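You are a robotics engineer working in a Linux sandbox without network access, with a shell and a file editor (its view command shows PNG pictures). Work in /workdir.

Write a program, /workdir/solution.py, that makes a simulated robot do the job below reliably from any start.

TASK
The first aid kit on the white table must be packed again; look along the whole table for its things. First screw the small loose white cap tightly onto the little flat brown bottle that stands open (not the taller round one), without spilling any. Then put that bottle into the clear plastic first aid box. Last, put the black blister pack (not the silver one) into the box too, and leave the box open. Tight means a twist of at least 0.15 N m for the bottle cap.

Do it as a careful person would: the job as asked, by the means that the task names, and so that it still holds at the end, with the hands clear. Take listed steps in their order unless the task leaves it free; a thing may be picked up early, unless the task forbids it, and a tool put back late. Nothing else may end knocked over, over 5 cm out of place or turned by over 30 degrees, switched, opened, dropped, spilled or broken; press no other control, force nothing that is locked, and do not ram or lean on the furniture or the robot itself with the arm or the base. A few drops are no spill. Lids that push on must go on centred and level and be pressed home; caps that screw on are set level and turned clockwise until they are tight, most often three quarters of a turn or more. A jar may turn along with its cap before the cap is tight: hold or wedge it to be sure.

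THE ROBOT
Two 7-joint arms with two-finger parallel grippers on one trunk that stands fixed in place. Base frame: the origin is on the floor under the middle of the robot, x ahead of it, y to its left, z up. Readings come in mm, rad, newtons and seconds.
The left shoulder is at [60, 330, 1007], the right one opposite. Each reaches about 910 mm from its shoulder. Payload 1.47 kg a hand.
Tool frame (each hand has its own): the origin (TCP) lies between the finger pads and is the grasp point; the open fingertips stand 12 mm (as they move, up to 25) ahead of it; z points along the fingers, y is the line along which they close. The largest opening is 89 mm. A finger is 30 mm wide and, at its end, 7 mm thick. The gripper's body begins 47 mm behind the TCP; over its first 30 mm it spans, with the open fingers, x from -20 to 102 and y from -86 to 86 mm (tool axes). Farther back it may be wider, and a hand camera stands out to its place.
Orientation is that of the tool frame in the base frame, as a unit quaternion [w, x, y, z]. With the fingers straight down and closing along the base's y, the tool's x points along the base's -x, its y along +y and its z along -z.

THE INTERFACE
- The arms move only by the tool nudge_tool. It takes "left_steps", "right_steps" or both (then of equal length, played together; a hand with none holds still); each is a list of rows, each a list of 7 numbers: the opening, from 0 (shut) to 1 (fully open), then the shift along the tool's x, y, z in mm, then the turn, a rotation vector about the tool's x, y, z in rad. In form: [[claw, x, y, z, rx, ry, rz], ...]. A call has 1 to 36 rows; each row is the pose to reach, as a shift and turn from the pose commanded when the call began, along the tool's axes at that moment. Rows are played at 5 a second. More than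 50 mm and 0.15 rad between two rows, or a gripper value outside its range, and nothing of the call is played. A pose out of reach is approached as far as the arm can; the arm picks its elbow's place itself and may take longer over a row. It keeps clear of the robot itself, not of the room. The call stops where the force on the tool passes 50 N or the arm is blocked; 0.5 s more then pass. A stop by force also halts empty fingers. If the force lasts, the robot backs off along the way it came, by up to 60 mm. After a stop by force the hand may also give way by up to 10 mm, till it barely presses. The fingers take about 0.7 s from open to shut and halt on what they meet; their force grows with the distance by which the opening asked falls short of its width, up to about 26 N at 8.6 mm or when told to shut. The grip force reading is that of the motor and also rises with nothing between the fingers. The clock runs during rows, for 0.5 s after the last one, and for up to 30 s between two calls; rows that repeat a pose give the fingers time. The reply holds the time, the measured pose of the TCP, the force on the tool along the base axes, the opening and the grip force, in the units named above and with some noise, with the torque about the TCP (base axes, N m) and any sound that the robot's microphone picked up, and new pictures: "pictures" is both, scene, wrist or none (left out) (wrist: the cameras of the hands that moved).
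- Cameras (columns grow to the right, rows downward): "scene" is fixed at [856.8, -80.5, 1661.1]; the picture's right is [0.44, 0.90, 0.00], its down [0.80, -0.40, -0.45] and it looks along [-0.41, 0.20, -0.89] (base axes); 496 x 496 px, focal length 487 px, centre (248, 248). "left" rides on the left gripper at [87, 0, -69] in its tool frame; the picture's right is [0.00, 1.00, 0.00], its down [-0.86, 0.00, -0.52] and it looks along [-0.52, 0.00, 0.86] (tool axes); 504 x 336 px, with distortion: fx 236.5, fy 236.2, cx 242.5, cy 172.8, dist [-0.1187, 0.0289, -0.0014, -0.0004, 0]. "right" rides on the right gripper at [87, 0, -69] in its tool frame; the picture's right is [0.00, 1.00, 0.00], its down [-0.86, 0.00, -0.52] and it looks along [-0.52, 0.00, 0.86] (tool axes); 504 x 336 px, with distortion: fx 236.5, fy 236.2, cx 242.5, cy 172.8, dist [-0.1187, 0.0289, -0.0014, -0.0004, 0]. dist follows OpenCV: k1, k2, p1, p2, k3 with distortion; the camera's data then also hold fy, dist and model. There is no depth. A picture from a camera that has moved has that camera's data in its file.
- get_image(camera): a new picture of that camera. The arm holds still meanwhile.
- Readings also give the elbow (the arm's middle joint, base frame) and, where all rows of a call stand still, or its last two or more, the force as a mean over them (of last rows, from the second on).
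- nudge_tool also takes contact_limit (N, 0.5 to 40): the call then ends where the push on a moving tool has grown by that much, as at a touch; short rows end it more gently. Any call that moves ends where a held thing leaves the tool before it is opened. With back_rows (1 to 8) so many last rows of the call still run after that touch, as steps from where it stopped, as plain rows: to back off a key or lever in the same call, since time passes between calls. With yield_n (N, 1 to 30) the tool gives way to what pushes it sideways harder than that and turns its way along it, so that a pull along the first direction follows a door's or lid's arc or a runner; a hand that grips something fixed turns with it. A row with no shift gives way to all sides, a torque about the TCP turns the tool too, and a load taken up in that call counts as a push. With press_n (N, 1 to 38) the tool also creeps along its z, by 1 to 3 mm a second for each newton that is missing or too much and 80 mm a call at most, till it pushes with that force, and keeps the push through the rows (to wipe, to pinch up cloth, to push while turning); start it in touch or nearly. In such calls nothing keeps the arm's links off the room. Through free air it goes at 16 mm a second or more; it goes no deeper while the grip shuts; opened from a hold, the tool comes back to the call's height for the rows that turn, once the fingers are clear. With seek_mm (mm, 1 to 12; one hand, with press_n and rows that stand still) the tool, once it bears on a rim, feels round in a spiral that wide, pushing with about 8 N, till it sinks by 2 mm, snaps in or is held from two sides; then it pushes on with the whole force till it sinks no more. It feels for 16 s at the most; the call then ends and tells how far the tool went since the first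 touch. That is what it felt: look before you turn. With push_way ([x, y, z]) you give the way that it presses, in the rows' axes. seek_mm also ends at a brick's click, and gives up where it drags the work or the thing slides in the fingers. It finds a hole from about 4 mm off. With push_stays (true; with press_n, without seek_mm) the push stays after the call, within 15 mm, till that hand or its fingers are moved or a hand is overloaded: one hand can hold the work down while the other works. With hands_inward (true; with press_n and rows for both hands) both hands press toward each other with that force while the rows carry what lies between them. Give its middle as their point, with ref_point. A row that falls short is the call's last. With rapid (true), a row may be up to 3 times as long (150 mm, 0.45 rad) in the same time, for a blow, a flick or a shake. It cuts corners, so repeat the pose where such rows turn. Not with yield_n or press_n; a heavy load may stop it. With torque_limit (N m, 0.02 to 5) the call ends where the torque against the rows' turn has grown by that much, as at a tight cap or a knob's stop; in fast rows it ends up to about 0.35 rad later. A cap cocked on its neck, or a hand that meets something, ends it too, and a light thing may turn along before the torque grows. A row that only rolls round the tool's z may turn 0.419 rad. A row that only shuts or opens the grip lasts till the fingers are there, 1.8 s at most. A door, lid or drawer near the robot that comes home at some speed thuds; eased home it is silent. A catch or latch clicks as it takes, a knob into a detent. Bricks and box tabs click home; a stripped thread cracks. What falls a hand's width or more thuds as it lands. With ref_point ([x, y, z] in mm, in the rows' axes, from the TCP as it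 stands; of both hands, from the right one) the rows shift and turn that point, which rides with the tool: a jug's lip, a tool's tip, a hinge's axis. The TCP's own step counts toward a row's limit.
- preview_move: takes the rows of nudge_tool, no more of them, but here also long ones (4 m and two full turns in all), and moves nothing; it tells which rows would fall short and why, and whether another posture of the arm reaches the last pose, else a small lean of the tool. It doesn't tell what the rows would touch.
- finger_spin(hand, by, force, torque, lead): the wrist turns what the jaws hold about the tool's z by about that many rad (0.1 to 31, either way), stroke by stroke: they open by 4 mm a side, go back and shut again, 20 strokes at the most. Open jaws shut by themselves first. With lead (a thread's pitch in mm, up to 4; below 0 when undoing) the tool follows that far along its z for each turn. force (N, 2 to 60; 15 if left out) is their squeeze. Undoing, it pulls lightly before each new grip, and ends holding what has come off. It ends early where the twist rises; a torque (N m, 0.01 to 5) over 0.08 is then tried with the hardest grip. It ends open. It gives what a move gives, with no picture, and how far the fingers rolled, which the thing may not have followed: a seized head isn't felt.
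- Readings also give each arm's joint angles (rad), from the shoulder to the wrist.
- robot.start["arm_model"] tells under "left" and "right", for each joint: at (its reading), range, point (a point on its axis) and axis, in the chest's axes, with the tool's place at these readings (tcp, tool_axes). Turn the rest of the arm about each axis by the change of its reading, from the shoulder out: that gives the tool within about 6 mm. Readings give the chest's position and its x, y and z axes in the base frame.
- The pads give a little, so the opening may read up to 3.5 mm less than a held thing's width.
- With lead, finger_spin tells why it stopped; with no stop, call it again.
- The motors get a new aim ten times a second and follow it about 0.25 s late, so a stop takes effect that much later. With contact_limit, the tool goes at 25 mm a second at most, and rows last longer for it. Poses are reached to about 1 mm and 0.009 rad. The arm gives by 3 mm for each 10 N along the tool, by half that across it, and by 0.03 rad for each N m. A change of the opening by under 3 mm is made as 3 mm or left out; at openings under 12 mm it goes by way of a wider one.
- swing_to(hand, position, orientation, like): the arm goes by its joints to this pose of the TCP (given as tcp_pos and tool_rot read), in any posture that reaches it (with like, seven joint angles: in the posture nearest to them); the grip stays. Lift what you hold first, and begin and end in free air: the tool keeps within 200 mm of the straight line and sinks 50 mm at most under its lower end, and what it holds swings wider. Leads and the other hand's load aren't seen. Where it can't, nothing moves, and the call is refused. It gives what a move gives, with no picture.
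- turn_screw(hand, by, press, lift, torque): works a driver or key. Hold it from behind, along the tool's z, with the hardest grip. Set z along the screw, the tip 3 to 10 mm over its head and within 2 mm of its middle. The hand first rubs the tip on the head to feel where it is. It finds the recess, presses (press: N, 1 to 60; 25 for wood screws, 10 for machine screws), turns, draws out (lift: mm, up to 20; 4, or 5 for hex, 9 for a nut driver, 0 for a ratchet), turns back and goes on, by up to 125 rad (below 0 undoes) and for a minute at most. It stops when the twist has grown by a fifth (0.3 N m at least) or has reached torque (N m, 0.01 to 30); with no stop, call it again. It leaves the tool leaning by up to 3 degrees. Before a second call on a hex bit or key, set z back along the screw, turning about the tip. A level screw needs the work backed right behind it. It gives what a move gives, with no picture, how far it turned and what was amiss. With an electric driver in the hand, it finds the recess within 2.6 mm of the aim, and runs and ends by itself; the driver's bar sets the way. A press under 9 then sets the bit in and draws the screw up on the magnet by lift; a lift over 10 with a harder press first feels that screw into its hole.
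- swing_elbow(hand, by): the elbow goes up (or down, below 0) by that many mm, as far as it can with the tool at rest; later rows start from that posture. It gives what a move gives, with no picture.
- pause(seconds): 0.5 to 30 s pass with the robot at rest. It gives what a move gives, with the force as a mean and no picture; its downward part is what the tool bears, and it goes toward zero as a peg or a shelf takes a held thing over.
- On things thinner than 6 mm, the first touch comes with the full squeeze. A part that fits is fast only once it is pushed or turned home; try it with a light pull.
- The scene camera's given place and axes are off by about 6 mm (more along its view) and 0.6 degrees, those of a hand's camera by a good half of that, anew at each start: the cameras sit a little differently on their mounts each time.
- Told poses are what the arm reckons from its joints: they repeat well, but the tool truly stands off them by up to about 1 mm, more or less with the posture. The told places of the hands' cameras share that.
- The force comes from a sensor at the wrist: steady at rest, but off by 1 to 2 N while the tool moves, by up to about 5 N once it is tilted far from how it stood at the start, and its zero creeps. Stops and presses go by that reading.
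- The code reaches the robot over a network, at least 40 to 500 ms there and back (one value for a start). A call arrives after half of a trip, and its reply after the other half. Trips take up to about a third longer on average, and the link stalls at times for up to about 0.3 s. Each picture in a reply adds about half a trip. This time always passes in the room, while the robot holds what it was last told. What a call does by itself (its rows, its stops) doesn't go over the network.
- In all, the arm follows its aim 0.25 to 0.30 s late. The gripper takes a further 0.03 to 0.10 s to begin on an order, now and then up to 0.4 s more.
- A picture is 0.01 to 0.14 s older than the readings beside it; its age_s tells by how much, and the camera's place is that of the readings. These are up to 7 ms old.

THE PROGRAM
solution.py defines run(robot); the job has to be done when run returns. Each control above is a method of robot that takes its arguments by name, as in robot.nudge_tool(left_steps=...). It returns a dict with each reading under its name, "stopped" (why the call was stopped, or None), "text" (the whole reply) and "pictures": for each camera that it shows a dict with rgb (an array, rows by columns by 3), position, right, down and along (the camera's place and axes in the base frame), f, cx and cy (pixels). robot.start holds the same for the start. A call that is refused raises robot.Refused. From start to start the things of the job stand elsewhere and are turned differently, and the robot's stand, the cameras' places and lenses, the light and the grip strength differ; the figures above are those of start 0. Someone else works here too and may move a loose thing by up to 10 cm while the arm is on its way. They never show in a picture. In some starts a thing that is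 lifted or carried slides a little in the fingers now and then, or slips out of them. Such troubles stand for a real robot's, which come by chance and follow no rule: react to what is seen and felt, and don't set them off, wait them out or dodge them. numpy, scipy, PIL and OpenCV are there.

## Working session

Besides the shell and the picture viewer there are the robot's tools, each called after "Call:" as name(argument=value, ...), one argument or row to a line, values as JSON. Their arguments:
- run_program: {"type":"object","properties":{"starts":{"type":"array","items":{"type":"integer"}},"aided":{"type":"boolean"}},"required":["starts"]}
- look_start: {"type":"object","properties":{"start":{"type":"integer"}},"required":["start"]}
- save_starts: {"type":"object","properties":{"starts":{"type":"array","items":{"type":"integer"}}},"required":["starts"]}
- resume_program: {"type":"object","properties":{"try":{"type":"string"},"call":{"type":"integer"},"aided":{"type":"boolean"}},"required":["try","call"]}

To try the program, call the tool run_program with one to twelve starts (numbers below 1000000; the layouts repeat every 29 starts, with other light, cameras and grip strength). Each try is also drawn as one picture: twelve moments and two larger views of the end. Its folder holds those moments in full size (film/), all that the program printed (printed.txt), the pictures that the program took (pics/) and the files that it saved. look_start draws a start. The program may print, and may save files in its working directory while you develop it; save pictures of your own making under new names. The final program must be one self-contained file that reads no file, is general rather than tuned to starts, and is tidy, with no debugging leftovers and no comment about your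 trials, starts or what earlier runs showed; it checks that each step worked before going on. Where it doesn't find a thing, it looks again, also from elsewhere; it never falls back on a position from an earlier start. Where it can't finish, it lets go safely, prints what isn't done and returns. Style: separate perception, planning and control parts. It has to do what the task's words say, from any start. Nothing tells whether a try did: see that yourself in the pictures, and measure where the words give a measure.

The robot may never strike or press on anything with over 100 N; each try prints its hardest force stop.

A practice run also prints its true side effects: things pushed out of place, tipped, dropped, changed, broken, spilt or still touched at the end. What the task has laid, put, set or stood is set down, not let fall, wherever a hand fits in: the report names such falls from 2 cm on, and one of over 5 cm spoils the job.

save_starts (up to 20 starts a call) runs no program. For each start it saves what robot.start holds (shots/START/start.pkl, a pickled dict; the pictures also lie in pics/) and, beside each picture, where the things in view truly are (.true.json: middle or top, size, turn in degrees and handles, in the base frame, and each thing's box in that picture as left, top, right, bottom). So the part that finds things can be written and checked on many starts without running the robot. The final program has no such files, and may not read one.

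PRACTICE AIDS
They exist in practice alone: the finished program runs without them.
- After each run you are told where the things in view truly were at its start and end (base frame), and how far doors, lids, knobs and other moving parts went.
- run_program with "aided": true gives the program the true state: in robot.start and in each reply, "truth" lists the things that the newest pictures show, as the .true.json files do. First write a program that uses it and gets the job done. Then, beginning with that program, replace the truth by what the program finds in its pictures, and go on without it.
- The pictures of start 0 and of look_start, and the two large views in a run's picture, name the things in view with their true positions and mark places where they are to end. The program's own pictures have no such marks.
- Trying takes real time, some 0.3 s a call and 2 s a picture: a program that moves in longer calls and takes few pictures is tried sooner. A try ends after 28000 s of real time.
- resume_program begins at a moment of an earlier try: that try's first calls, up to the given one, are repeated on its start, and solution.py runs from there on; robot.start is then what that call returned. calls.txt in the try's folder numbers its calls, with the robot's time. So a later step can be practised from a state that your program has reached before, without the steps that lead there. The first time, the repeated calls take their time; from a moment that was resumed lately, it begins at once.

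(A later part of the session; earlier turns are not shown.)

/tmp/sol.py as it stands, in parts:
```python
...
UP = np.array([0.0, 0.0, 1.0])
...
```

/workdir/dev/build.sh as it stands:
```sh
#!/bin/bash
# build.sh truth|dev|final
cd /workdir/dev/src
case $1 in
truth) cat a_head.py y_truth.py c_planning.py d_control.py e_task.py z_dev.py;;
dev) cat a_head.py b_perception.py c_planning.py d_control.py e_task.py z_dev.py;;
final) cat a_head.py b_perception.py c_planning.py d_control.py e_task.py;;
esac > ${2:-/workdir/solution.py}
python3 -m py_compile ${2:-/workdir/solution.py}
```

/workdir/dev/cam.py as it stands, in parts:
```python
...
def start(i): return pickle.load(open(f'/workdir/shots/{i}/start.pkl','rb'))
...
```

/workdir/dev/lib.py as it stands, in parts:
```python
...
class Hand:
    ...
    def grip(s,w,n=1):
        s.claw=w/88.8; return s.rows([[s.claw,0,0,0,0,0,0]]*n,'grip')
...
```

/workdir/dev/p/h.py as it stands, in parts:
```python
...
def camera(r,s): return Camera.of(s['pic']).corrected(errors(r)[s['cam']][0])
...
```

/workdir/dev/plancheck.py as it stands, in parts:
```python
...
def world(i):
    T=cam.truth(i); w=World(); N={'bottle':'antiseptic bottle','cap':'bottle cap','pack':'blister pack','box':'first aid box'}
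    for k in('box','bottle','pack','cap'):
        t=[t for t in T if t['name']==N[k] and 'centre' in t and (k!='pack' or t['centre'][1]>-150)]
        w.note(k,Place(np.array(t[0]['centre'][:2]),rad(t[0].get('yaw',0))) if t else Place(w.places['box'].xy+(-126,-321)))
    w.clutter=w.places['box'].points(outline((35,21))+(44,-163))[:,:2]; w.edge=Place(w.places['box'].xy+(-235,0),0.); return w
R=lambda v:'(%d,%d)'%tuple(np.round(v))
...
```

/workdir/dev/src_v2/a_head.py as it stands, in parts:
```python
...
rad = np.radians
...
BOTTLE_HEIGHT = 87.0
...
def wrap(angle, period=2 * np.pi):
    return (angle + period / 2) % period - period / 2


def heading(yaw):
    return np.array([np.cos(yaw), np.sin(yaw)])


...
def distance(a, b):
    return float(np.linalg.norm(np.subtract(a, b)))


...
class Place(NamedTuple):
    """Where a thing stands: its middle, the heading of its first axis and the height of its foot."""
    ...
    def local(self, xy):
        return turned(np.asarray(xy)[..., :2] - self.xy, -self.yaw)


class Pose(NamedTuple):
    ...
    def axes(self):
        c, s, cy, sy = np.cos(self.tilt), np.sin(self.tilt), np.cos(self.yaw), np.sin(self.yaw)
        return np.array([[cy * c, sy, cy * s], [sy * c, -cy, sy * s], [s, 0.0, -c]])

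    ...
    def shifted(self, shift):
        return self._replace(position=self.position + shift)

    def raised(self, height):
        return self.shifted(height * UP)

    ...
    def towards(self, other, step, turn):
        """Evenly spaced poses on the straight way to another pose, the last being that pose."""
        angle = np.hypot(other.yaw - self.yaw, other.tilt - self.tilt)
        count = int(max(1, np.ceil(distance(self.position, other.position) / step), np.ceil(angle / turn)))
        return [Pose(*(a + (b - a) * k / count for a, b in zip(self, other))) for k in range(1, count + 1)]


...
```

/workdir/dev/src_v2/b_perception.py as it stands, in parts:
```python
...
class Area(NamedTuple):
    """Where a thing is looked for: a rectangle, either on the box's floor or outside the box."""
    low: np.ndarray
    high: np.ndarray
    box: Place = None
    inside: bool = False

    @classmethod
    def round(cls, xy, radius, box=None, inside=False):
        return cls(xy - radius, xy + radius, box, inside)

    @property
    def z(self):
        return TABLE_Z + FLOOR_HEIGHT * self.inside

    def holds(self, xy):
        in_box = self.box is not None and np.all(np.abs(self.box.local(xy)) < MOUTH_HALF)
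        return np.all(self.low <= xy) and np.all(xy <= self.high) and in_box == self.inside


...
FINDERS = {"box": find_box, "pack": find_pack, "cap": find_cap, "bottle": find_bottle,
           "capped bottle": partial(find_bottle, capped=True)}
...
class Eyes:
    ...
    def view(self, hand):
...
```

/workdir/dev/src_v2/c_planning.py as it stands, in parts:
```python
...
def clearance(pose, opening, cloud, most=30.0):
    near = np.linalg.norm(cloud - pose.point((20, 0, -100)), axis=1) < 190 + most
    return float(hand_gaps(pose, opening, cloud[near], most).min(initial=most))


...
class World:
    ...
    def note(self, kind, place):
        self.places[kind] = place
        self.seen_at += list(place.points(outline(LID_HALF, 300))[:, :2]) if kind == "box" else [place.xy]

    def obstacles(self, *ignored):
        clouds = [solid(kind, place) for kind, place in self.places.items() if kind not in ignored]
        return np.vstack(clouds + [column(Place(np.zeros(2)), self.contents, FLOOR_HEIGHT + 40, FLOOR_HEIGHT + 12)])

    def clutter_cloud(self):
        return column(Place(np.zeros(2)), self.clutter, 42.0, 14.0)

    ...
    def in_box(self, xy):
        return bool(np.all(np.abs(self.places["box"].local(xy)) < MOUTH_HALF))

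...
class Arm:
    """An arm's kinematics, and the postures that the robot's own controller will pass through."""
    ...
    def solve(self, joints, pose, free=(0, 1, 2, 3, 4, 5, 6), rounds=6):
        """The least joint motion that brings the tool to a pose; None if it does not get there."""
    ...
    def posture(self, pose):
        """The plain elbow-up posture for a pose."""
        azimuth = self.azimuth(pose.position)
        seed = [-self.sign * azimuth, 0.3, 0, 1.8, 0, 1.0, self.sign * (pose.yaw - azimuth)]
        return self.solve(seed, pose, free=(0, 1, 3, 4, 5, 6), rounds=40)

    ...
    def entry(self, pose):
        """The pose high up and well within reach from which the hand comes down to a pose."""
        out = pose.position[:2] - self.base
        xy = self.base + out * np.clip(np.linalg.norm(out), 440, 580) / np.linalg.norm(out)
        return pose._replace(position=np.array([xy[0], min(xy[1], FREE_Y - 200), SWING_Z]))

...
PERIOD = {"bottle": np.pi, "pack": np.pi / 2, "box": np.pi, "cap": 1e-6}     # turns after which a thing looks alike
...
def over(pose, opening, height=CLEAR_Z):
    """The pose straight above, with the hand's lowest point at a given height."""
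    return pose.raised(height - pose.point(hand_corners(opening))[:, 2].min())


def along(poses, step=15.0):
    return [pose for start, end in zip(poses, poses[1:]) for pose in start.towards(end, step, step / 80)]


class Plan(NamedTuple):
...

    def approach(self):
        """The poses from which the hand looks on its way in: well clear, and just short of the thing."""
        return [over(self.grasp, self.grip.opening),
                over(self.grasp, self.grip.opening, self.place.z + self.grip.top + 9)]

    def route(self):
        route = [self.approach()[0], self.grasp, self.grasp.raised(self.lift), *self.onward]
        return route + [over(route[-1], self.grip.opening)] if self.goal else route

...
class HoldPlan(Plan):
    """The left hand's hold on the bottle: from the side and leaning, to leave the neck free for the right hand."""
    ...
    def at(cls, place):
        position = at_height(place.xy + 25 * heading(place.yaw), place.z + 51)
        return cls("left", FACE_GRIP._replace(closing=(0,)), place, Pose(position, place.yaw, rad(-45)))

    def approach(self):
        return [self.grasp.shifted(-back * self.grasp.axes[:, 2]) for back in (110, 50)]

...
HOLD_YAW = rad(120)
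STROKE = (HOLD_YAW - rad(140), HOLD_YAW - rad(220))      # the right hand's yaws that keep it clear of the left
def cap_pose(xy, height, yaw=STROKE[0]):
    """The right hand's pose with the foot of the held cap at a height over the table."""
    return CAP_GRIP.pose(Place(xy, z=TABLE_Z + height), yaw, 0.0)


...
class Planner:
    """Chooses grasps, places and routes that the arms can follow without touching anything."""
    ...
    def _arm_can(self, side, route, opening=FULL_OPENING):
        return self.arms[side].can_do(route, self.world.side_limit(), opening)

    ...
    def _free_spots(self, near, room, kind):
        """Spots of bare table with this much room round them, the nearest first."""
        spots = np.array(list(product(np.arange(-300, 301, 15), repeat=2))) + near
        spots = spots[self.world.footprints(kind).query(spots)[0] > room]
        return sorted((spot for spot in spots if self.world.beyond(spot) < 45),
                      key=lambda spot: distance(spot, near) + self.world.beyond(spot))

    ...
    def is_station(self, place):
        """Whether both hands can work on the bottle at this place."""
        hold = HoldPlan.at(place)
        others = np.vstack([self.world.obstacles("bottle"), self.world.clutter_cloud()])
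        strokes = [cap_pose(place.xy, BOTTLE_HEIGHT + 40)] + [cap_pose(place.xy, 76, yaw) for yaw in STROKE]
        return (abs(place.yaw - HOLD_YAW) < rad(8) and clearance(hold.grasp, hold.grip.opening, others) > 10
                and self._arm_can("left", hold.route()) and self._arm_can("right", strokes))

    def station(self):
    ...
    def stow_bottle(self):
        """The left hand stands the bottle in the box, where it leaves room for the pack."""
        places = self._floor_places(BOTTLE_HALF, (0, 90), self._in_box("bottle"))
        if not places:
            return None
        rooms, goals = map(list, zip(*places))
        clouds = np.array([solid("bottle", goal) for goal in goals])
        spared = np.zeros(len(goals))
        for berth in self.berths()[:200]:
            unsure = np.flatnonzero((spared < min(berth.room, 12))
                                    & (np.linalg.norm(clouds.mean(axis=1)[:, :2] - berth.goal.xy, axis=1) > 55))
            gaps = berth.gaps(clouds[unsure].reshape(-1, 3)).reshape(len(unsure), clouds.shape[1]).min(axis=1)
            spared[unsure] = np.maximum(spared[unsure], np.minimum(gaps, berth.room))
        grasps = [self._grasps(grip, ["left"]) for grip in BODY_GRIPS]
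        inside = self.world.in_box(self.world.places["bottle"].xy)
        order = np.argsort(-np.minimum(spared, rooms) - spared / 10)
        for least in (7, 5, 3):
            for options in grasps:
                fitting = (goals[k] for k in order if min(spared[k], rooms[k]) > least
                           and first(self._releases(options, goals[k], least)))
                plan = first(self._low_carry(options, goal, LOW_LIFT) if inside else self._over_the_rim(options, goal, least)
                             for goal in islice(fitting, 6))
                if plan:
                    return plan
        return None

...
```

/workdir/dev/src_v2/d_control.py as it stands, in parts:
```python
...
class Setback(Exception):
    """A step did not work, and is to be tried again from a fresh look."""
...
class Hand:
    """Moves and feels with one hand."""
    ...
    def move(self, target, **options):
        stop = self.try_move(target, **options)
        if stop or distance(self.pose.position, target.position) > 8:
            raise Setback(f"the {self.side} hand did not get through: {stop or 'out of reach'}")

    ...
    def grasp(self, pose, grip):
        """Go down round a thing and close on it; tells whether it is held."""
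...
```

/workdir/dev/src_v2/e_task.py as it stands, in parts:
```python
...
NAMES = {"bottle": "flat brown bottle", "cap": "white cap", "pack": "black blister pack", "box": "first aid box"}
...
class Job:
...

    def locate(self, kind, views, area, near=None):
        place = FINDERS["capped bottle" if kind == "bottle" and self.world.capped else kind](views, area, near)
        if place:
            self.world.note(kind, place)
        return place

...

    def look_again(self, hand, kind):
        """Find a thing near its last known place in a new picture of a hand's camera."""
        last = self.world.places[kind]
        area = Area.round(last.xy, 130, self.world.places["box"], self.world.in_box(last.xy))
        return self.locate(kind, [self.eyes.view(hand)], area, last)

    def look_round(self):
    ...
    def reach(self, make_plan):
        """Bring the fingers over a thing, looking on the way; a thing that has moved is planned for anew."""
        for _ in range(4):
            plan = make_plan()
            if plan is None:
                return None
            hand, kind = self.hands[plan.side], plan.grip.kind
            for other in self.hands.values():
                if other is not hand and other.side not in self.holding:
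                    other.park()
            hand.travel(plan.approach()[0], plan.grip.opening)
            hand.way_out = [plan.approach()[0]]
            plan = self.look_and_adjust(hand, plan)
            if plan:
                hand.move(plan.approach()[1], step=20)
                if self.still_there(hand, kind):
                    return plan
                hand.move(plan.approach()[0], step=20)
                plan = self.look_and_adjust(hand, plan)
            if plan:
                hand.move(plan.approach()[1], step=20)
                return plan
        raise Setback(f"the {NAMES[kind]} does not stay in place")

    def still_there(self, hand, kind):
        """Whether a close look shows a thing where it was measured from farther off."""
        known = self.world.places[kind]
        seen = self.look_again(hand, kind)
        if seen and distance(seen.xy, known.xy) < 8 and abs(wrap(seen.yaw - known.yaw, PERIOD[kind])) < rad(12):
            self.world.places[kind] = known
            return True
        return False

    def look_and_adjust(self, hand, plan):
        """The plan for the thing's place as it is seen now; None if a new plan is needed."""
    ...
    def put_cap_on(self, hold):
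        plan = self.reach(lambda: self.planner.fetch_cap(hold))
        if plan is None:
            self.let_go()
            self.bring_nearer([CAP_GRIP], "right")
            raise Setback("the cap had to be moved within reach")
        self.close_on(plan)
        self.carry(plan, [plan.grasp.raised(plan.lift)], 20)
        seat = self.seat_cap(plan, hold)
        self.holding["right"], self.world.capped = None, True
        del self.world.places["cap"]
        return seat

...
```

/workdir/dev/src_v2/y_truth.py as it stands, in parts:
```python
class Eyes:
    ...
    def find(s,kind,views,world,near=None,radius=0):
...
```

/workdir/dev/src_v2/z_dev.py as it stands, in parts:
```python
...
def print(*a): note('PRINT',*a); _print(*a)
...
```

```bash
cd /workdir/dev; cat src/z_dev.py; cat plancheck.py pc.sh lg.sh errs.py slides.py; cat p/h.py
```

```text
# ---------------- development overlay ----------------
import pickle, time, traceback
LOG=[]; SHOTS=[]; T0=time.time()
def _f(x): return np.round(np.array(x,float),1).tolist()
_call=Link.call
def call(self,control,**a):
    import sys
    st=[]; f=sys._getframe(1)
    while f:
        if f.f_code.co_name not in('_play','try_move','run','call','<module>','_run') and f.f_code.co_filename==call.__code__.co_filename: st.append(f.f_code.co_name)
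        f=f.f_back
    tag='/'.join(st[::-1]); r=_call(self,control,**a); R=self.readings
    if r.get('truth') is not None:
        self.truth=r['truth']
    if control=='get_image':
        c=a['camera']; SHOTS.append(dict(tag=tag,cam=c,pic=r['pictures'][c],truth=r.get('truth'),n=len(LOG)+1,
            **{k:R.get(c+'_'+k) for k in('tcp_pos','tool_rot','gripper_width')})); LOG.append(f"{len(LOG)+1} {tag} pic {c}")
    else:
        h=a.get('hand') or ('left' if 'left_steps' in a else 'right'); g=lambda k:R[h+'_'+k]
        A=Rotation.from_quat(np.roll(g('tool_rot'),-1)).as_matrix()
        LOG.append(f"{len(LOG)+1} {R['t']} {h[0]} {tag} {g('tcp_pos')} y{np.degrees(np.arctan2(A[0,1],-A[1,1])):.0f} t{np.degrees(np.arctan2(A[2,0],-A[2,2])):.0f} F{g('force')} Tz{g('torque')[2]} w{g('gripper_width')}/{g('gripper_force')} q{_f(g('joint angles'))} e{g('elbow')[1]:.0f} {(r['stopped'] or '')[22:95]} {[l for l in r['text'].splitlines() if 'sound' in l or 'heard' in l] or ''}".replace(', ',','))
    return r
Link.call=call
def note(*a): LOG.append(f"   # "+' '.join(str(x) for x in a)) if False else NOTES.append((len(LOG),' '.join(str(x) for x in a)))
NOTES=[]
TN={'bottle':'antiseptic bottle','cap':'bottle cap','pack':'blister pack','box':'first aid box'}
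def _true(link,kind):
    for t in getattr(link,'truth',None) or []:
        if t['name']==TN[kind] and 'centre' in t and (kind!='pack' or t['centre'][1]>-150): return t
_locate=Job.locate
def locate(self,kind,views,area,near=None):
    t0=time.process_time(); p=_locate(self,kind,views,area,near); t=_true(self.link,kind)
    e=''
    if p and t: e='ERR '+str(_f([*(p.xy-t['centre'][:2]),np.degrees(wrap(p.yaw-rad(t['yaw']),np.pi if kind!='cap' else 1e-6))]))
    elif t: e='TRUE '+str(t['centre'])
    note('locate',kind,'in'*area.inside,p and _f([*p.xy,np.degrees(p.yaw)]),e,'%.1fs'%(time.process_time()-t0)); return p
Job.locate=locate
_neck=find_neck
def find_neck(view,bottle):
    p=_neck(view,bottle); note('neck',None if p is None else _f(p),'bottle',_f(bottle.xy)); return p
_edge=table_edge
def table_edge(*a):
    p=_edge(*a); note('edge',p and _f([*p.xy,np.degrees(p.yaw)])); return p
_carry=Hand.carry
def carry(self,pose,grip,step):
    ok=_carry(self,pose,grip,step)
    if ok and self.link.readings.get('truth') is not None and grip.kind!='cap':
        self.link.call('get_image',camera=self.side); t=_true(self.link,grip.kind)
        if t: note('held',grip.kind,_f((np.array(t['centre'])-self.pose.position)@self.axes),t.get('tilt'))
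    return ok
Hand.carry=carry
_print=print
def print(*a): note('PRINT',*a); _print(*a)
_run=run
def run(robot):
    try: _run(robot)
    except Exception as e:
        print('FAILED',repr(e)[:200]); note(traceback.format_exc())
    finally:
        out=[]
        for i,l in enumerate(['start']+LOG):
            out.append(l); out+=['    # '+t for n,t in NOTES if n==i]
        open('log.txt','w').write('\n'.join(out)+'\n')
        pickle.dump(dict(shots=SHOTS,start={k:v for k,v in robot.start.items()}),open('shots.pkl','wb'))
import sys,time; sys.path[:0]=['/tmp','/workdir/dev']
from sol import *
import cam
D=np.degrees
def desc(p): return None if p is None else f"{p.side[0]} w{p.grip.width:.0f}/{p.grip.tip_height:.0f} y{D(p.grasp.yaw):.0f} t{D(p.grasp.tilt):.0f}"+(f">y{D(p.onward[-1].yaw):.0f}"+(f" t{D(p.onward[-1].tilt):.0f}" if p.onward[-1].tilt!=p.grasp.tilt else '')+f" n{len(p.onward)}" if p.onward else '')
G=lambda c,h:np.array(list(product(np.linspace(-h[0],h[0],int(h[0]/3)),np.linspace(-h[1],h[1],int(h[1]/3)))))+c
def world(i):
    T=cam.truth(i); w=World(); N={'bottle':'antiseptic bottle','cap':'bottle cap','pack':'blister pack','box':'first aid box'}
    for k in('box','bottle','pack','cap'):
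        t=[t for t in T if t['name']==N[k] and 'centre' in t and (k!='pack' or t['centre'][1]>-150)]
        w.note(k,Place(np.array(t[0]['centre'][:2]),rad(t[0].get('yaw',0))) if t else Place(w.places['box'].xy+(-126,-321)))
    w.clutter=w.places['box'].points(outline((35,21))+(44,-163))[:,:2]; w.edge=Place(w.places['box'].xy+(-235,0),0.); return w
R=lambda v:'(%d,%d)'%tuple(np.round(v))
if __name__=='__main__':
  for i in map(int,sys.argv[1:]) if sys.argv[1:] else range(29):
    t0=time.time(); S=cam.start(i); arms={s:Arm(S,s) for s in('left','right')}; w=world(i); P=Planner(arms,w); box=w.places['box']
    st=P.station(); out=[str(i),R(box.xy),'W',st and R(st.xy)]
    if st:
        out+=['|',desc(P.shift(BODY_GRIPS,st))]; w.note('bottle',st); out+=['| cap',bool(P.fetch_cap(HoldPlan.at(st)))]; del w.places['cap']
        w.contents=box.points(np.vstack([G((-47,-81),(13,21)),G((-42,6),(14,35)),G((0,77),(55,18))]))[:,:2]; t1=time.time(); p=P.stow_bottle(); out+=['| B',desc(p),'%.0fs'%(time.time()-t1)]
        if p:
            out+=[R(box.local(p.goal.xy)),round(clearance(p.onward[-1],p.grip.width+10,w.obstacles('bottle')))]; w.note('bottle',p.goal); out+=['| T',bool(P.edge_touch())]
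            for k in range(3):
                p=P.stow_pack()
                if p: break
                q=P.drag_pack(); out+=['| D',desc(q)]
                if not q: break
                out+=[R(box.local(q.goal.xy))]; w.note('pack',q.goal)
            out+=['| P',desc(p)]
            if p: out+=[R(box.local(p.goal.xy)),round(Berth(p.goal,p.onward[-1]).gaps(w.obstacles('pack')).min())]
    print(*out,'%.0fs'%(time.time()-t0),flush=True)
cd /workdir/dev; ./build.sh final /tmp/sol.py; export OMP_NUM_THREADS=1 OPENBLAS_NUM_THREADS=1; (python3 plancheck.py $(seq 0 14) > /tmp/a.txt &  python3 plancheck.py $(seq 15 28) >/tmp/b.txt; wait); cat /tmp/a.txt /tmp/b.txt | sed 's/| cap r/|/; s/->y-20 t0//'
#!/bin/bash
# lg.sh run from to
sed 's/ q\[[^]]*\]//; s/cap_bottle\///; s/the force on the tool changed by as much as was asked.*/TOUCH/; s/[a-z ]*hand): //' /workdir/runs/$1*/log.txt | awk -v a=${2:-0} -v b=${3:-9999} '{ if ($1+0>0) n=$1+0; if (n>=a && n<=b) print }' | cut -c1-${4:-200}
import re,sys,glob,numpy as np,collections
G=collections.defaultdict(list)
for f in sorted(sum([glob.glob(f'/workdir/runs/{p}*/log.txt') for p in sys.argv[1:]],[])):
    last=''
    for l in open(f):
        if not l.startswith('    #'): last=l; continue
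        m=re.search(r'locate (\w+) (in)? (\[.*?\]|None) (ERR|TRUE)? ?(\[.*?\])?',l)
        if not m: continue
        ctx='survey' if 'park' in last or 'survey' in last else 'close' if 'still_there' in last else 'inspect' if 'inspect_box' in last else 'far'
        if 'hold_bottle/reach' in last: ctx+=' hold'
        k=f"{m[1]} {m[2] or ''} {ctx}"
        if m[4]=='ERR':
            e=np.array(eval(m[5])); e[2]=(e[2]+45)%90-45; G[k].append(e)
            if np.abs(e[:2]).max()>(6 if ctx=='survey' else 4.5) or abs(e[2])>6: print(f.split('/')[-2],last.split()[0],k,e.round(1))
        elif m[3]=='None' and not m[2]: print(f.split('/')[-2],last.split()[0],k,'NONE')
for k,E in sorted(G.items()): E=np.array(E); print(f'{k:22}',len(E),'med',np.median(E,0).round(1),'sd',E.std(0).round(1))
import re,sys,glob
for f in sorted(sum([glob.glob(f'/workdir/runs/{p}*/log.txt') for p in sys.argv[1:]],[])):
    out=[];z0=None
    for l in open(f):
        m=re.match(r'(\d+) \S+ (\w) (\S+) \[(.*?)\]',l)
        if not m: continue
        z=float(m[4].split(',')[2]); tag=m[3]
        if tag.endswith('grasp/set_fingers'): z0=z
        if tag.endswith('set_down/set_fingers'): out.append(('P' if 'pack' in tag else 'B' if 'stow' in tag else 'b')+'%.0f'%(z-z0-(21.5 if 'pack' in tag else 5.5 if 'stow' in tag else 0)))
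        if 'left the tool' in l: out.append('OUT@'+m[1])
    print(f.split('/')[-2].replace('start',''),*out,end=' | ')
import sys,os; sys.path.insert(0,'/workdir/dev')
for _f in('a_head','b_perception','c_planning'): exec(compile(open(f'/workdir/dev/src/{_f}.py').read(),_f+'.py','exec'))
import ds
def rot(q): return Rotation.from_quat(np.roll(q,-1)).as_matrix()
_e={}
def errors(r):
    if r not in _e:
        d=ds.load(r); _e[r]={}
        for side in('left','right'):
            S=[s for s in d['shots'] if s['cam']==side and s['gripper_width']>88][:3]
            im=-np.max([s['pic']['rgb'].mean(2) for s in S],0).astype('f')
            _e[r][side]=mount_error(Camera.of(S[0]['pic']).seen_from(S[0]['tcp_pos'],rot(S[0]['tool_rot'])),im,S[0]['gripper_width'])
    return _e[r]
def camera(r,s): return Camera.of(s['pic']).corrected(errors(r)[s['cam']][0])
TN={'bottle':'antiseptic bottle','cap':'bottle cap','pack':'blister pack','box':'first aid box'}
def tr(s,kind):
    for t in s['truth'] or []:
        if t['name']==TN[kind] and (kind!='pack' or t['centre'][1]>-150): return t
def uniq():
    seen={}
    for r in ds.runs(): seen[r.split('start')[1]]=r
    return list(seen.values())
def crop(img,uv,half,out=128):
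    M=np.array([[out/2/half,0,out/2-uv[0]*out/2/half],[0,out/2/half,out/2-uv[1]*out/2/half]])
    return cv2.warpAffine(img,M,(out,out),flags=cv2.INTER_CUBIC)
def norm(rgb):
    return np.clip(rgb/np.percentile(rgb,80)*170,0,255).astype('uint8')
def view(r,s):
    c=camera(r,s); rgb=s['pic']['rgb']
    return View(rgb,c,hand_mask(c.seen_from(s['tcp_pos'],rot(s['tool_rot'])),s['gripper_width'],rgb.shape[:2]))
def tplace(t): return Place(np.array(t['centre'][:2]),rad(t['yaw']),t['foot_top_z'][0])
def survey(r):
    S=[s for s in ds.load(r)['shots'] if 'survey' in s['tag'] and s['cam']!='scene'][:4]
    T={k:next((tr(s,k) for s in S if tr(s,k)),None) for k in TN}
    return [view(r,s) for s in S],T
def err(p,t,kind):
    per={'bottle':np.pi,'pack':np.pi,'box':np.pi,'cap':1e-6}[kind]
    return np.r_[p.xy-t['centre'][:2],np.degrees(wrap(p.yaw-rad(t['yaw']),per))].round(1)
import time
```

```bash
cd /workdir/dev; python3 - <<'EOF'
import re
def sub(f,a,b,n=1):
    s=open(f).read(); assert s.count(a)>=1,(f,a); assert n!=1 or s.count(a)==1,(f,a,s.count(a)); open(f,'w').write(s.replace(a,b))
P='src/c_planning.py'; T='src/e_task.py'; B='src/b_perception.py'
sub(P,'''        route = [self.approach()[0], self.grasp, self.grasp.raised(self.lift), *self.onward]
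''','''        route = [*self.approach(), self.grasp, self.grasp.raised(self.lift), *self.onward]
''')
sub(P,'''    def approach(self):
        return [self.grasp.shifted(-back * self.grasp.axes[:, 2]) for back in (110, 50)]

    def adjusted(self, place):
        """From the side, the bottle's distance is hard to judge; a small change of it counts half."""
        farther = self.place.local(place.xy)[0]
        return super().adjusted(place._replace(xy=place.xy - heading(self.place.yaw) * farther / 2 * (abs(farther) < 10)))
''','''    def approach(self):
        """The first look is from above, since the bottle's distance is hard to judge from the side."""
        return [over(self.grasp._replace(tilt=0.0), self.grip.opening), self.grasp.shifted(-50 * self.grasp.axes[:, 2])]
''')
sub(P,'''        return (abs(place.yaw - HOLD_YAW) < rad(8) and clearance(hold.grasp, hold.grip.opening, others) > 10
''','''        return (abs(place.yaw - HOLD_YAW) < rad(8)
                and all(clearance(pose, hold.grip.opening, others) > 10 for pose in along(hold.route(), 30)[::-1])
''')
sub(P,"for least in (7, 5, 3):","for least in (7, 5, 3, 1.5):")
sub(B,'''    """Where a thing is looked for: a rectangle, either on the box's floor or outside the box."""
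    low: np.ndarray
    high: np.ndarray
    box: Place = None
    inside: bool = False

    @classmethod
    def round(cls, xy, radius, box=None, inside=False):
        return cls(xy - radius, xy + radius, box, inside)
''','''    """Where a thing is looked for: a rectangle behind the table's edge, either on the box's floor or outside the box."""
    low: np.ndarray
    high: np.ndarray
    box: Place = None
    inside: bool = False
    edge: Place = None

    @classmethod
    def round(cls, xy, radius, box=None, inside=False):
        return cls(xy - radius, xy + radius, box, inside)
''')
sub(B,'''        return np.all(self.low <= xy) and np.all(xy <= self.high) and in_box == self.inside
''','''        on_table = self.edge is None or self.edge.local(xy)[0] > -8
        return np.all(self.low <= xy) and np.all(xy <= self.high) and on_table and in_box == self.inside
''')
sub(T,'''    def locate(self, kind, views, area, near=None):
        place = FINDERS["capped bottle" if kind == "bottle" and self.world.capped else kind](views, area, near)
        if place:
''','''    def find(self, kind, views, area, near=None):
        finder = FINDERS["capped bottle" if kind == "bottle" and self.world.capped else kind]
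        return finder(views, area._replace(edge=self.world.edge), near)

    def locate(self, kind, views, area, near=None):
        place = self.find(kind, views, area, near)
        if place:
''')
sub(T,'''    def look_again(self, hand, kind):
        """Find a thing near its last known place in a new picture of a hand's camera."""
        last = self.world.places[kind]
        area = Area.round(last.xy, 130, self.world.places["box"], self.world.in_box(last.xy))
        return self.locate(kind, [self.eyes.view(hand)], area, last)
''','''    def surroundings(self, place, radius):
        return Area.round(place.xy, radius, self.world.places["box"], self.world.in_box(place.xy))

    def look_again(self, hand, kind):
        """Find a thing near its last known place in a new picture of a hand's camera."""
        last = self.world.places[kind]
        return self.locate(kind, [self.eyes.view(hand)], self.surroundings(last, 130), last)

    def still_there(self, hand, kind):
        """Whether a close look shows a thing where it was measured from farther off."""
        known = self.world.places[kind]
        seen = self.find(kind, [self.eyes.view(hand)], self.surroundings(known, 60), known)
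        return bool(seen) and distance(seen.xy, known.xy) < 8 and abs(wrap(seen.yaw - known.yaw, PERIOD[kind])) < rad(12)
''')
sub(T,'''    def still_there(self, hand, kind):
        """Whether a close look shows a thing where it was measured from farther off."""
        known = self.world.places[kind]
        seen = self.look_again(hand, kind)
        if seen and distance(seen.xy, known.xy) < 8 and abs(wrap(seen.yaw - known.yaw, PERIOD[kind])) < rad(12):
            self.world.places[kind] = known
            return True
        return False

''','')
sub(T,'''            hand.way_out = [plan.approach()[0]]
            plan = self.look_and_adjust(hand, plan)
            if plan:
                hand.move(plan.approach()[1], step=20)
                if self.still_there(hand, kind):
                    return plan
                hand.move(plan.approach()[0], step=20)
                plan = self.look_and_adjust(hand, plan)
            if plan:
                hand.move(plan.approach()[1], step=20)
                return plan
        raise Setback(f"the {NAMES[kind]} does not stay in place")
''','''            for last_look in (False, True):
                hand.way_out = []
                plan = self.look_and_adjust(hand, plan)
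                if plan is None:
                    break
                hand.way_out = plan.approach()[::-1]
                hand.move(plan.approach()[1], step=20)
                if last_look or self.still_there(hand, kind):
                    return plan
                hand.move(plan.approach()[0], step=20)
        raise Setback(f"the {NAMES[kind]} does not stay in place")
''')
sub(T,'''        self.holding["right"], self.world.capped = None, True
''','''        self.holding["right"], self.world.capped = None, True
        self.world.note("bottle", hold.place._replace(xy=seat.position[:2]))
''')
Z='src/z_dev.py'
sub(Z,"_locate=Job.locate","_locate=Job.find"); sub(Z,"Job.locate=locate","Job.find=locate")
s=open(Z).read(); a=s.index("_carry=Hand.carry"); b=s.index("_print=print"); open(Z,'w').write(s[:a]+s[b:])
EOF
./pc.sh | cut -c1-220
```

```text
0 (736,211) W (570,70) | r w28/34 y77 t0>y120 n2 | cap True | B l w28/34 y-60 t12>y1 n5 4s (38,-74) 3 | T True | D l w24/4 y-7 t0>y0 n2 (-226,115) | P l w62/-16 y0 t0>y1 n5 (20,-2) 4 6s
1 (686,261) W (555,70) | r w28/34 y58 t0>y120 n2 | cap True | B l w28/34 y-60 t0>y1 n5 4s (38,-74) 3 | T True | D l w24/4 y13 t0>y-30 n2 (-225,136) | P l w62/-16 y0 t0>y1 n5 (20,-2) 4 6s
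2 (736,211) W (570,70) | l w28/34 y-73 t0>y-60 n2 | cap True | B l w28/34 y-60 t12>y1 n5 4s (38,-74) 3 | T True | D l w24/4 y11 t0>y45 n2 (-224,184) | P l w62/-16 y0 t0>y1 n5 (20,-2) 4 5s
3 (736,211) W (570,70) | r w28/34 y59 t0>y120 n3 | cap True | B l w28/34 y-60 t12>y1 n5 4s (38,-74) 3 | T True | D l w24/4 y7 t0>y15 n2 (-224,190) | P l w62/-16 y0 t0>y1 n5 (20,-2) 4 5s
4 (636,211) W (495,55) | r w52/34 y15 t12>y30 n3 | cap True | B l w28/34 y-60 t0>y1 n5 4s (38,-74) 3 | T True | D l w24/4 y13 t0>y15 n2 (-192,34) | D l w24/4 y-45 t0>y-45 n2 (-227,35) | P l w62/-16 y0 t0>y1 n5 (20,-2) 4 
5 (686,211) W (525,55) | l w28/34 y-26 t0>y-60 n2 | cap True | B l w28/34 y-60 t0>y1 n5 4s (38,-74) 3 | T True | D l w24/4 y-15 t0>y-45 n2 (-227,55) | P l w62/-16 y0 t0>y1 n5 (20,-2) 4 6s
6 (736,211) W (570,70) | r w28/34 y52 t0>y120 n2 | cap True | B l w28/34 y-60 t12>y1 n5 3s (38,-74) 3 | T True | D l w24/4 y-6 t0>y15 n2 (-227,33) | P l w62/-16 y0 t0>y1 n5 (20,-2) 4 5s
7 (686,211) W (525,55) | r w28/34 y53 t0>y120 n3 | cap True | B l w28/34 y-60 t0>y1 n5 4s (38,-74) 3 | T True | D l w24/4 y24 t0>y60 n2 (-226,113) | P l w62/-16 y0 t0>y1 n5 (20,-2) 4 5s
8 (786,211) W (570,70) | l w28/34 y52 t0>y120 n2 | cap True | B l w28/44 y-60 t22>y1 n5 2s (38,-74) 4 | T True | D l w24/4 y13 t0>y-15 n2 (-224,189) | P l w62/-16 y0 t5>y1 n5 (20,-2) 4 4s
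9 (536,211) W None 0s
10 (786,261) W (570,70) | r w28/34 y63 t0>y120 n2 | cap True | B l w28/44 y-60 t22>y1 n5 3s (38,-74) 4 | T True | D l w24/4 y8 t0>y-15 n2 (-224,191) | P l w62/-16 y0 t5>y1 n5 (23,-2) 4 4s
11 (736,211) W (570,70) | l w28/34 y-108 t0>y-60 n2 | cap True | B l w28/34 y-60 t12>y1 n5 4s (38,-74) 3 | T True | D l w24/4 y-3 t0>y-30 n2 (-225,158) | P l w62/-16 y0 t0>y1 n5 (20,-2) 4 5s
12 (636,211) W (495,55) | l w52/34 y2 t0>y30 n2 | cap True | B l w28/34 y-60 t0>y1 n5 4s (38,-74) 3 | T True | D l w24/4 y16 t0>y45 n2 (-192,38) | D l w24/4 y-45 t0>y-45 n2 (-227,39) | P l w62/-16 y0 t0>y1 n5 (20,-2) 4 7
13 (736,211) W (570,70) | r w28/34 y31 t0>y120 n2 | cap True | B l w28/34 y-60 t12>y1 n5 4s (38,-74) 3 | T True | D l w24/4 y-4 t0>y-30 n2 (-226,100) | P l w62/-16 y0 t0>y1 n5 (20,-2) 4 5s
14 (786,211) W (570,70) | r w28/34 y69 t0>y120 n3 | cap True | B l w28/44 y-60 t22>y1 n5 3s (38,-74) 4 | T True | D l w24/4 y17 t0>y45 n2 (-225,140) | P l w62/-16 y0 t5>y1 n5 (20,-2) 4 4s
15 (736,211) W (570,70) | l w28/34 y-52 t0>y-60 n2 | cap True | B l w28/34 y-60 t12>y1 n5 4s (38,-74) 3 | T True | D l w24/4 y7 t0>y30 n2 (-224,185) | P l w62/-16 y0 t0>y1 n5 (20,-2) 4 6s
16 (786,211) W (585,85) | l w28/34 y-59 t22>y-60 n3 | cap True | B l w28/44 y-60 t22>y1 n5 3s (38,-74) 4 | T True | D l w24/4 y-4 t0>y-0 n2 (-226,95) | P l w62/-16 y0 t5>y1 n5 (20,-2) 4 4s
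17 (786,211) W (585,85) | l w28/34 y34 t0>y120 n2 | cap True | B l w28/44 y-60 t22>y1 n5 3s (38,-74) 4 | T True | D l w24/4 y32 t0>y75 n2 (-225,127) | P l w62/-16 y0 t5>y1 n5 (20,-2) 4 4s
18 (686,211) W (525,55) | l w28/34 y38 t0>y120 n2 | cap True | B l w28/34 y-60 t0>y1 n5 4s (38,-74) 3 | T True | D l w24/4 y14 t0>y-15 n2 (-225,170) | P l w62/-16 y0 t0>y1 n5 (20,-2) 4 5s
19 (736,211) W (570,70) | r w28/34 y-36 t0>y-60 n3 | cap True | B l w28/34 y-60 t12>y1 n5 3s (38,-74) 3 | T True | D l w24/4 y24 t0>y15 n2 (-225,124) | P l w62/-16 y0 t0>y1 n5 (20,-2) 4 5s
20 (736,261) W (570,70) | l w52/34 y19 t0>y30 n2 | cap True | B l w28/34 y-60 t12>y1 n5 4s (38,-74) 3 | T True | D l w24/4 y-22 t0>y-45 n2 (-225,164) | P l w62/-16 y0 t0>y1 n5 (20,-2) 4 5s
21 (736,211) W (570,70) | r w28/34 y60 t30>y120 n3 | cap True | B l w28/34 y-60 t12>y1 n5 3s (38,-74) 3 | T True | D l w24/4 y3 t0>y45 n2 (-226,98) | P l w62/-16 y0 t0>y1 n5 (20,-2) 4 5s
22 (686,211) W (525,55) | l w28/34 y19 t0>y-60 n2 | cap True | B l w28/34 y-60 t0>y1 n5 4s (38,-74) 3 | T True | D l w24/4 y4 t0>y-30 n2 (-225,167) | P l w62/-16 y0 t0>y1 n5 (20,-2) 4 5s
23 (736,211) W (570,70) | r w28/34 y-70 t0>y-60 n3 | cap True | B l w28/34 y-60 t12>y1 n5 3s (38,-74) 3 | T True | D l w24/4 y79 t12>y105 n2 (-224,191) | P l w62/-16 y0 t0>y1 n5 (20,-2) 4 5s
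24 (736,261) W (570,70) | l w28/34 y24 t0>y-60 n2 | cap True | B l w28/34 y-60 t12>y1 n5 4s (38,-74) 3 | T True | D l w24/4 y-2 t0>y0 n2 (-227,45) | P l w62/-16 y0 t0>y1 n5 (20,-2) 4 5s
25 (736,211) W (570,70) | l w28/34 y-1 t0>y-60 n2 | cap True | B l w28/34 y-60 t12>y1 n5 3s (38,-74) 3 | T True | D l w24/4 y-26 t0>y-60 n2 (-224,189) | P l w62/-16 y0 t0>y1 n5 (20,-2) 4 5s
26 (686,211) W (525,55) | l w28/34 y4 t0>y-60 n2 | cap True | B l w28/34 y-60 t0>y1 n5 4s (38,-74) 3 | T True | D l w24/4 y7 t0>y45 n2 (-225,171) | P l w62/-16 y0 t0>y1 n5 (20,-2) 4 5s
27 (736,211) W (570,70) | l w28/34 y-21 t0>y-60 n2 | cap True | B l w28/34 y-60 t12>y1 n5 4s (38,-74) 3 | T True | D l w24/4 y-2 t0>y0 n2 (-226,93) | P l w62/-16 y0 t0>y1 n5 (20,-2) 4 5s
28 (686,211) W (540,70) | r w28/34 y25 t0>y-60 n3 | cap True | B l w28/34 y-60 t0>y1 n5 4s (38,-74) 3 | T True | D l w24/4 y-51 t0>y-90 n2 (-224,184) | P l w62/-16 y0 t0>y1 n5 (20,-2) 4 6s
```

```bash
cd /workdir/dev; cat > /tmp/q.py <<'EOF'
import sys; sys.argv=sys.argv[:1]; sys.path[:0]=['/workdir/dev']
from plancheck import *
i=9; S=cam.start(i); arms={s:Arm(S,s) for s in('left','right')}; w=world(i); P=Planner(arms,w)
print({k:R(p.xy) for k,p in w.places.items()}, arms['left'].base, arms['right'].base)
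bh=(arms["left"].base + arms["right"].base) / 2 + (510, -20); cap=w.places['cap']
others=np.vstack([w.obstacles("bottle"), w.clutter_cloud()])
for n,spot in enumerate(P._free_spots(bh,60,'bottle')[:400]):
    cc=min(distance(spot + k * heading(HOLD_YAW), cap.xy) for k in (0, 70, 140)) > 105
    place=Place(spot,HOLD_YAW); hold=HoldPlan.at(place)
    cl=[round(clearance(p,54,others)) for p in along(hold.route(),30)]
    if cc and cl[-1]>10:
        strokes = [cap_pose(place.xy, BOTTLE_HEIGHT + 40)] + [cap_pose(place.xy, 76, yaw) for yaw in STROKE]
        old=[hold.grasp.shifted(-110*hold.grasp.axes[:,2]),hold.grasp]
        print(n,R(spot),min(cl),P._arm_can('left',hold.route()),P._arm_can('left',old),P._arm_can('right',strokes))
EOF
python3 /tmp/q.py | head -70
```

```text
{'box': '(536,211)', 'bottle': '(632,-173)', 'pack': '(363,403)', 'cap': '(410,-110)'} [ 60.1 330. ] [  60.1 -330. ]
32 (510,-65) 11 False False True
33 (525,-80) 6 False False True
34 (570,-95) 0 False False True
37 (495,-35) 14 False True True
39 (555,-95) 0 False False True
42 (540,-95) 0 False False True
47 (525,-95) 13 False False True
51 (570,-110) 7 False False True
54 (555,-110) 7 False False True
55 (585,-110) 7 False False True
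59 (540,-110) 8 False False True
70 (570,-125) 22 False False True
74 (555,-125) 22 False False True
75 (585,-125) 22 False False True
82 (540,-125) 22 False False True
83 (600,-125) 11 False False True
93 (570,-140) 30 False False True
97 (555,-140) 30 False False True
98 (585,-140) 30 False False True
104 (600,-140) 19 False False True
114 (570,-155) 30 False False True
117 (555,-155) 30 False False True
118 (585,-155) 30 False False True
123 (600,-155) 27 False False True
128 (615,-155) 16 False False True
131 (630,-155) 14 False False True
137 (570,-170) 30 False False True
141 (585,-170) 30 False False True
145 (600,-170) 30 False False True
151 (615,-170) 28 False False True
154 (630,-170) 26 False False True
159 (405,-5) 18 False False True
161 (645,-155) 15 False False True
162 (405,10) 17 False False True
164 (405,25) 17 False False True
167 (405,40) 17 False False True
170 (585,-185) 30 False False True
173 (600,-185) 30 False False True
176 (390,-5) 30 False False True
177 (645,-170) 26 False False True
179 (390,10) 30 False False True
181 (615,-185) 30 False False True
183 (390,25) 30 False False True
185 (630,-185) 30 False False True
186 (390,40) 30 False False True
187 (660,-155) 15 False False True
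191 (645,-185) 30 False False True
193 (390,55) 30 False True True
195 (375,-5) 30 False False True
196 (375,10) 30 False False True
199 (375,25) 30 False False True
200 (390,70) 30 False True True
202 (660,-170) 26 False False True
203 (375,40) 30 False False True
207 (585,-200) 30 False False True
208 (390,85) 30 False False True
209 (375,55) 30 False False True
211 (600,-200) 30 False False True
214 (615,-200) 30 False False True
217 (360,-5) 30 False False True
218 (675,-155) 15 False False True
219 (375,70) 30 False False True
221 (360,10) 30 False False True
223 (660,-185) 30 False False True
224 (390,100) 29 False False True
226 (630,-200) 30 False False True
227 (360,25) 30 False False True
228 (360,40) 30 False False True
229 (375,85) 30 False False True
```

```bash
cd /workdir/dev; cat > /tmp/q.py <<'EOF'
import sys; sys.argv=sys.argv[:1]; sys.path[:0]=['/workdir/dev']
from plancheck import *
np.set_printoptions(precision=2,suppress=True,linewidth=200)
i=9; S=cam.start(i); arms={s:Arm(S,s) for s in('left','right')}; w=world(i); P=Planner(arms,w); A=arms['left']
print(A.limits.T)
for spot in [(570,70),(495,-35),(510,-65),(570,-125),(405,25),(390,70)]:
    hold=HoldPlan.at(Place(np.array(spot,float),HOLD_YAW))
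    for name,route in (('new',hold.route()),('old',[hold.grasp.shifted(-110*hold.grasp.axes[:,2]),hold.grasp])):
        route=[A.entry(route[0])]+route; q=A.posture(route[0]); out=[q]
        for a,b in zip(route,route[1:]):
            for p in a.towards(b,40,.2):
                if q is not None: q=A.solve(q,p)
            out.append(q)
        print(spot,name,out[0],out[1],out[-1])
EOF
python3 /tmp/q.py | head -70
```

```text
[[-3.05 -2.02 -3.05 -0.05 -3.05 -1.66 -3.05]
 [ 3.05  2.06  3.05  3.16  3.05  3.11  3.05]]
(570, 70) new [0.45 0.27 0.   1.67 0.   1.21 2.54] [0.45 0.36 0.   1.84 0.   0.94 2.54] [-0.11  0.5   0.52  2.16  1.77  0.28  0.68]
(570, 70) old [ 0.2  -0.2   0.    2.42  1.08  0.64  1.48] [ 0.24  0.08 -0.01  2.43  1.52  0.54  0.98] [0.31 0.44 0.06 2.17 1.82 0.46 0.76]
(495, -35) new [0.68 0.24 0.   1.7  0.   1.2  2.78] [0.68 0.34 0.   1.87 0.   0.93 2.78] [0.21 0.47 0.47 2.14 2.36 0.19 0.33]
(495, -35) old [ 0.6  -0.31  0.    2.56  1.12  0.35  1.72] [ 0.7   0.01 -0.09  2.5   1.91  0.32  0.9 ] [ 0.75  0.41 -0.08  2.2   2.22  0.36  0.64]
(510, -65) new [0.71 0.35 0.   1.55 0.   1.24 2.8 ] [0.71 0.44 0.   1.73 0.   0.98 2.8 ] [-0.33  1.05  1.21  2.24  0.8  -0.57  1.46]
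(510, -65) old [ 0.65 -0.21  0.    2.47  1.13  0.31  1.74] [ 0.72  0.1  -0.06  2.4   1.93  0.29  0.92] [ 0.77  0.48 -0.06  2.09  2.19  0.32  0.7 ]
(570, -125) new [0.72 0.37 0.   1.52 0.   1.25 2.81] [ 0.72  0.75 -0.    1.22  0.    1.17  2.81] [ 0.06  0.87  0.76  1.99  0.45 -0.29  2.02]
(570, -125) old [0.68 0.04 0.   2.21 1.09 0.29 1.8 ] [0.64 0.32 0.06 2.12 1.77 0.24 1.1 ] [0.7  0.68 0.06 1.77 1.92 0.2  0.97]
(405, 25) new [ 0.71 -0.11  0.    2.12  0.    1.13  2.8 ] [0.71 0.01 0.   2.3  0.   0.82 2.8 ] [ 1.01  0.17 -0.35  2.57  2.4   0.46  0.45]
(405, 25) old [ 0.61 -0.44  0.    2.67  1.08  0.35  1.77] [ 0.79 -0.35 -0.16  2.86  1.95  0.27  0.84] [ 0.74  0.17 -0.08  2.56  2.42  0.43  0.4 ]
(390, 70) new [ 0.64 -0.11  0.    2.12  0.    1.13  2.74] [ 0.64 -0.11  0.    2.44  0.    0.81  2.74] [ 2.23 -1.17 -1.76  2.88  0.62 -0.8   1.43]
(390, 70) old [ 0.47 -0.42  0.    2.65  1.09  0.45  1.67] [ 0.61 -0.53 -0.13  3.01  1.67  0.33  1.01] [ 0.62  0.07 -0.06  2.69  2.34  0.48  0.39]
```

```bash
cd /workdir/dev; python3 - <<'EOF'
def sub(f,a,b,n=1):
    s=open(f).read(); assert s.count(a)>=1,(f,a); assert n!=1 or s.count(a)==1,(f,a,s.count(a)); open(f,'w').write(s.replace(a,b))
P='src/c_planning.py'
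sub(P,'''        """The first look is from above, since the bottle's distance is hard to judge from the side."""
        return [over(self.grasp._replace(tilt=0.0), self.grip.opening), self.grasp.shifted(-50 * self.grasp.axes[:, 2])]
''','''        """The first look is from high up, since the bottle's distance is hard to judge from the side."""
        return [self.grasp.shifted(height * UP - back * self.grasp.axes[:, 2]) for back, height in ((85, 95), (50, 0))]
''')
EOF
./build.sh final /tmp/sol.py; cat > /tmp/q.py <<'EOF'
import sys; sys.argv=sys.argv[:1]; sys.path[:0]=['/workdir/dev']
from plancheck import *
for i in (9,4,12,5,28,16):
  S=cam.start(i); arms={s:Arm(S,s) for s in('left','right')}; w=world(i); P=Planner(arms,w)
  bh=(arms["left"].base + arms["right"].base) / 2 + (510, -20); cap=w.places['cap']; out=[]
  for n,spot in enumerate(P._free_spots(bh,60,'bottle')[:330]):
    cc=min(distance(spot + k * heading(HOLD_YAW), cap.xy) for k in (0, 70, 140)) > 105
    if cc and P.is_station(Place(spot,HOLD_YAW)): out.append(f'{n}{R(spot)}')
  print(i,len(out),*out[:14])
EOF
python3 /tmp/q.py
```

```text
9 3 224(390,100) 290(390,175) 305(390,190)
4 74 7(585,-35) 19(600,-35) 21(600,-50) 37(510,-5) 42(510,10) 46(510,25) 50(495,-5) 53(495,10) 56(510,40) 58(495,25) 63(480,-5) 66(480,10) 69(495,40) 72(480,25)
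12 77 7(585,-35) 19(600,-35) 21(600,-50) 37(510,-5) 42(510,10) 46(510,25) 50(495,-5) 53(495,10) 56(510,40) 58(495,25) 63(480,-5) 66(480,10) 69(495,40) 72(480,25)
5 60 13(540,-5) 14(555,10) 18(540,10) 24(555,25) 29(525,-5) 30(540,25) 34(525,10) 36(555,40) 40(525,25) 41(540,40) 48(525,40) 49(645,-35) 52(510,-5) 53(540,55)
28 50 8(555,-5) 14(555,10) 23(555,25) 25(540,-5) 32(540,10) 34(555,40) 37(540,25) 41(645,-35) 46(525,-5) 48(540,40) 50(525,10) 56(525,25) 57(660,-65) 58(540,55)
16 46 0(585,-20) 1(600,-20) 4(615,-5) 6(600,-5) 7(585,-35) 8(585,-5) 11(630,-5) 13(615,10) 15(600,10) 16(630,10) 18(585,10) 19(615,25) 20(630,25) 23(645,-5)
```

```bash
cd /workdir/dev; grep -h "hold_bottle/close_on/grasp/set_fingers" ../runs/0{29,30,31,32}*start9*/log.txt | cut -c1-220 | tail -1; cat > /tmp/q.py <<'EOF'
import sys; sys.argv=sys.argv[:1]; sys.path[:0]=['/workdir/dev']
from plancheck import *
import sol
for i in (9,4):
 for Y in (90,100,110,120,135,150):
  sol.HOLD_YAW=rad(Y); sol.STROKE=(rad(Y-140),rad(Y-220)); sol.cap_pose.__defaults__=(sol.STROKE[0],)
  S=cam.start(i); arms={s:Arm(S,s) for s in('left','right')}; w=world(i); P=Planner(arms,w)
  bh=(arms["left"].base + arms["right"].base) / 2 + (510, -20); cap=w.places['cap']; out=[]
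  for n,spot in enumerate(P._free_spots(bh,60,'bottle')[:330]):
    cc=min(distance(spot + k * heading(rad(Y)), cap.xy) for k in (0, 70, 140)) > 105
    if cc and P.is_station(Place(spot,rad(Y))): out.append(f'{n}{R(spot)}')
  print(i,Y,len(out),*out[:10])
EOF
python3 /tmp/q.py
```

```text
39 88.8 l persist/cap_bottle/hold_bottle/close_on/grasp/set_fingers [484.4,-11.6,780.5] y121 t-45 F[-0.1,0.1,-0.3] Tz0.0 w28.1/24.7 q[0.7,0.4,-0.1,2.2,2.2,0.3,0.6] e223  
9 90 64 91(660,-35) 100(660,-50) 108(660,-65) 119(660,-80) 129(660,-95) 132(675,-20) 133(675,-35) 137(570,-170) 140(555,-170) 141(585,-170)
9 100 55 103(540,-140) 106(525,-140) 122(540,-155) 127(525,-155) 137(570,-170) 140(555,-170) 141(585,-170) 144(540,-170) 145(600,-170) 151(615,-170)
9 110 66 70(570,-125) 93(570,-140) 97(555,-140) 103(540,-140) 114(570,-155) 117(555,-155) 122(540,-155) 141(585,-170) 145(600,-170) 151(615,-170)
9 120 3 224(390,100) 290(390,175) 305(390,190)
9 135 0
9 150 0
4 90 15 63(480,-5) 77(465,-5) 85(465,10) 87(465,25) 93(465,40) 99(450,-20) 101(450,-5) 109(450,10) 111(450,25) 134(435,-20)
4 100 74 50(495,-5) 63(480,-5) 66(480,10) 72(480,25) 77(465,-5) 81(480,40) 85(465,10) 87(465,25) 89(480,55) 93(465,40)
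4 110 82 50(495,-5) 53(495,10) 58(495,25) 63(480,-5) 66(480,10) 69(495,40) 72(480,25) 77(465,-5) 78(495,55) 81(480,40)
4 120 74 7(585,-35) 19(600,-35) 21(600,-50) 37(510,-5) 42(510,10) 46(510,25) 50(495,-5) 53(495,10) 56(510,40) 58(495,25)
4 135 19 196(480,160) 202(465,160) 213(480,175) 219(465,175) 229(480,190) 234(465,190) 235(450,175) 239(480,205) 248(450,190) 250(465,205)
4 150 0grep: ../runs/030*start9*/log.txt: No such file or directory
grep: ../runs/031*start9*/log.txt: No such file or directory
grep: ../runs/032*start9*/log.txt: No such file or directory
```

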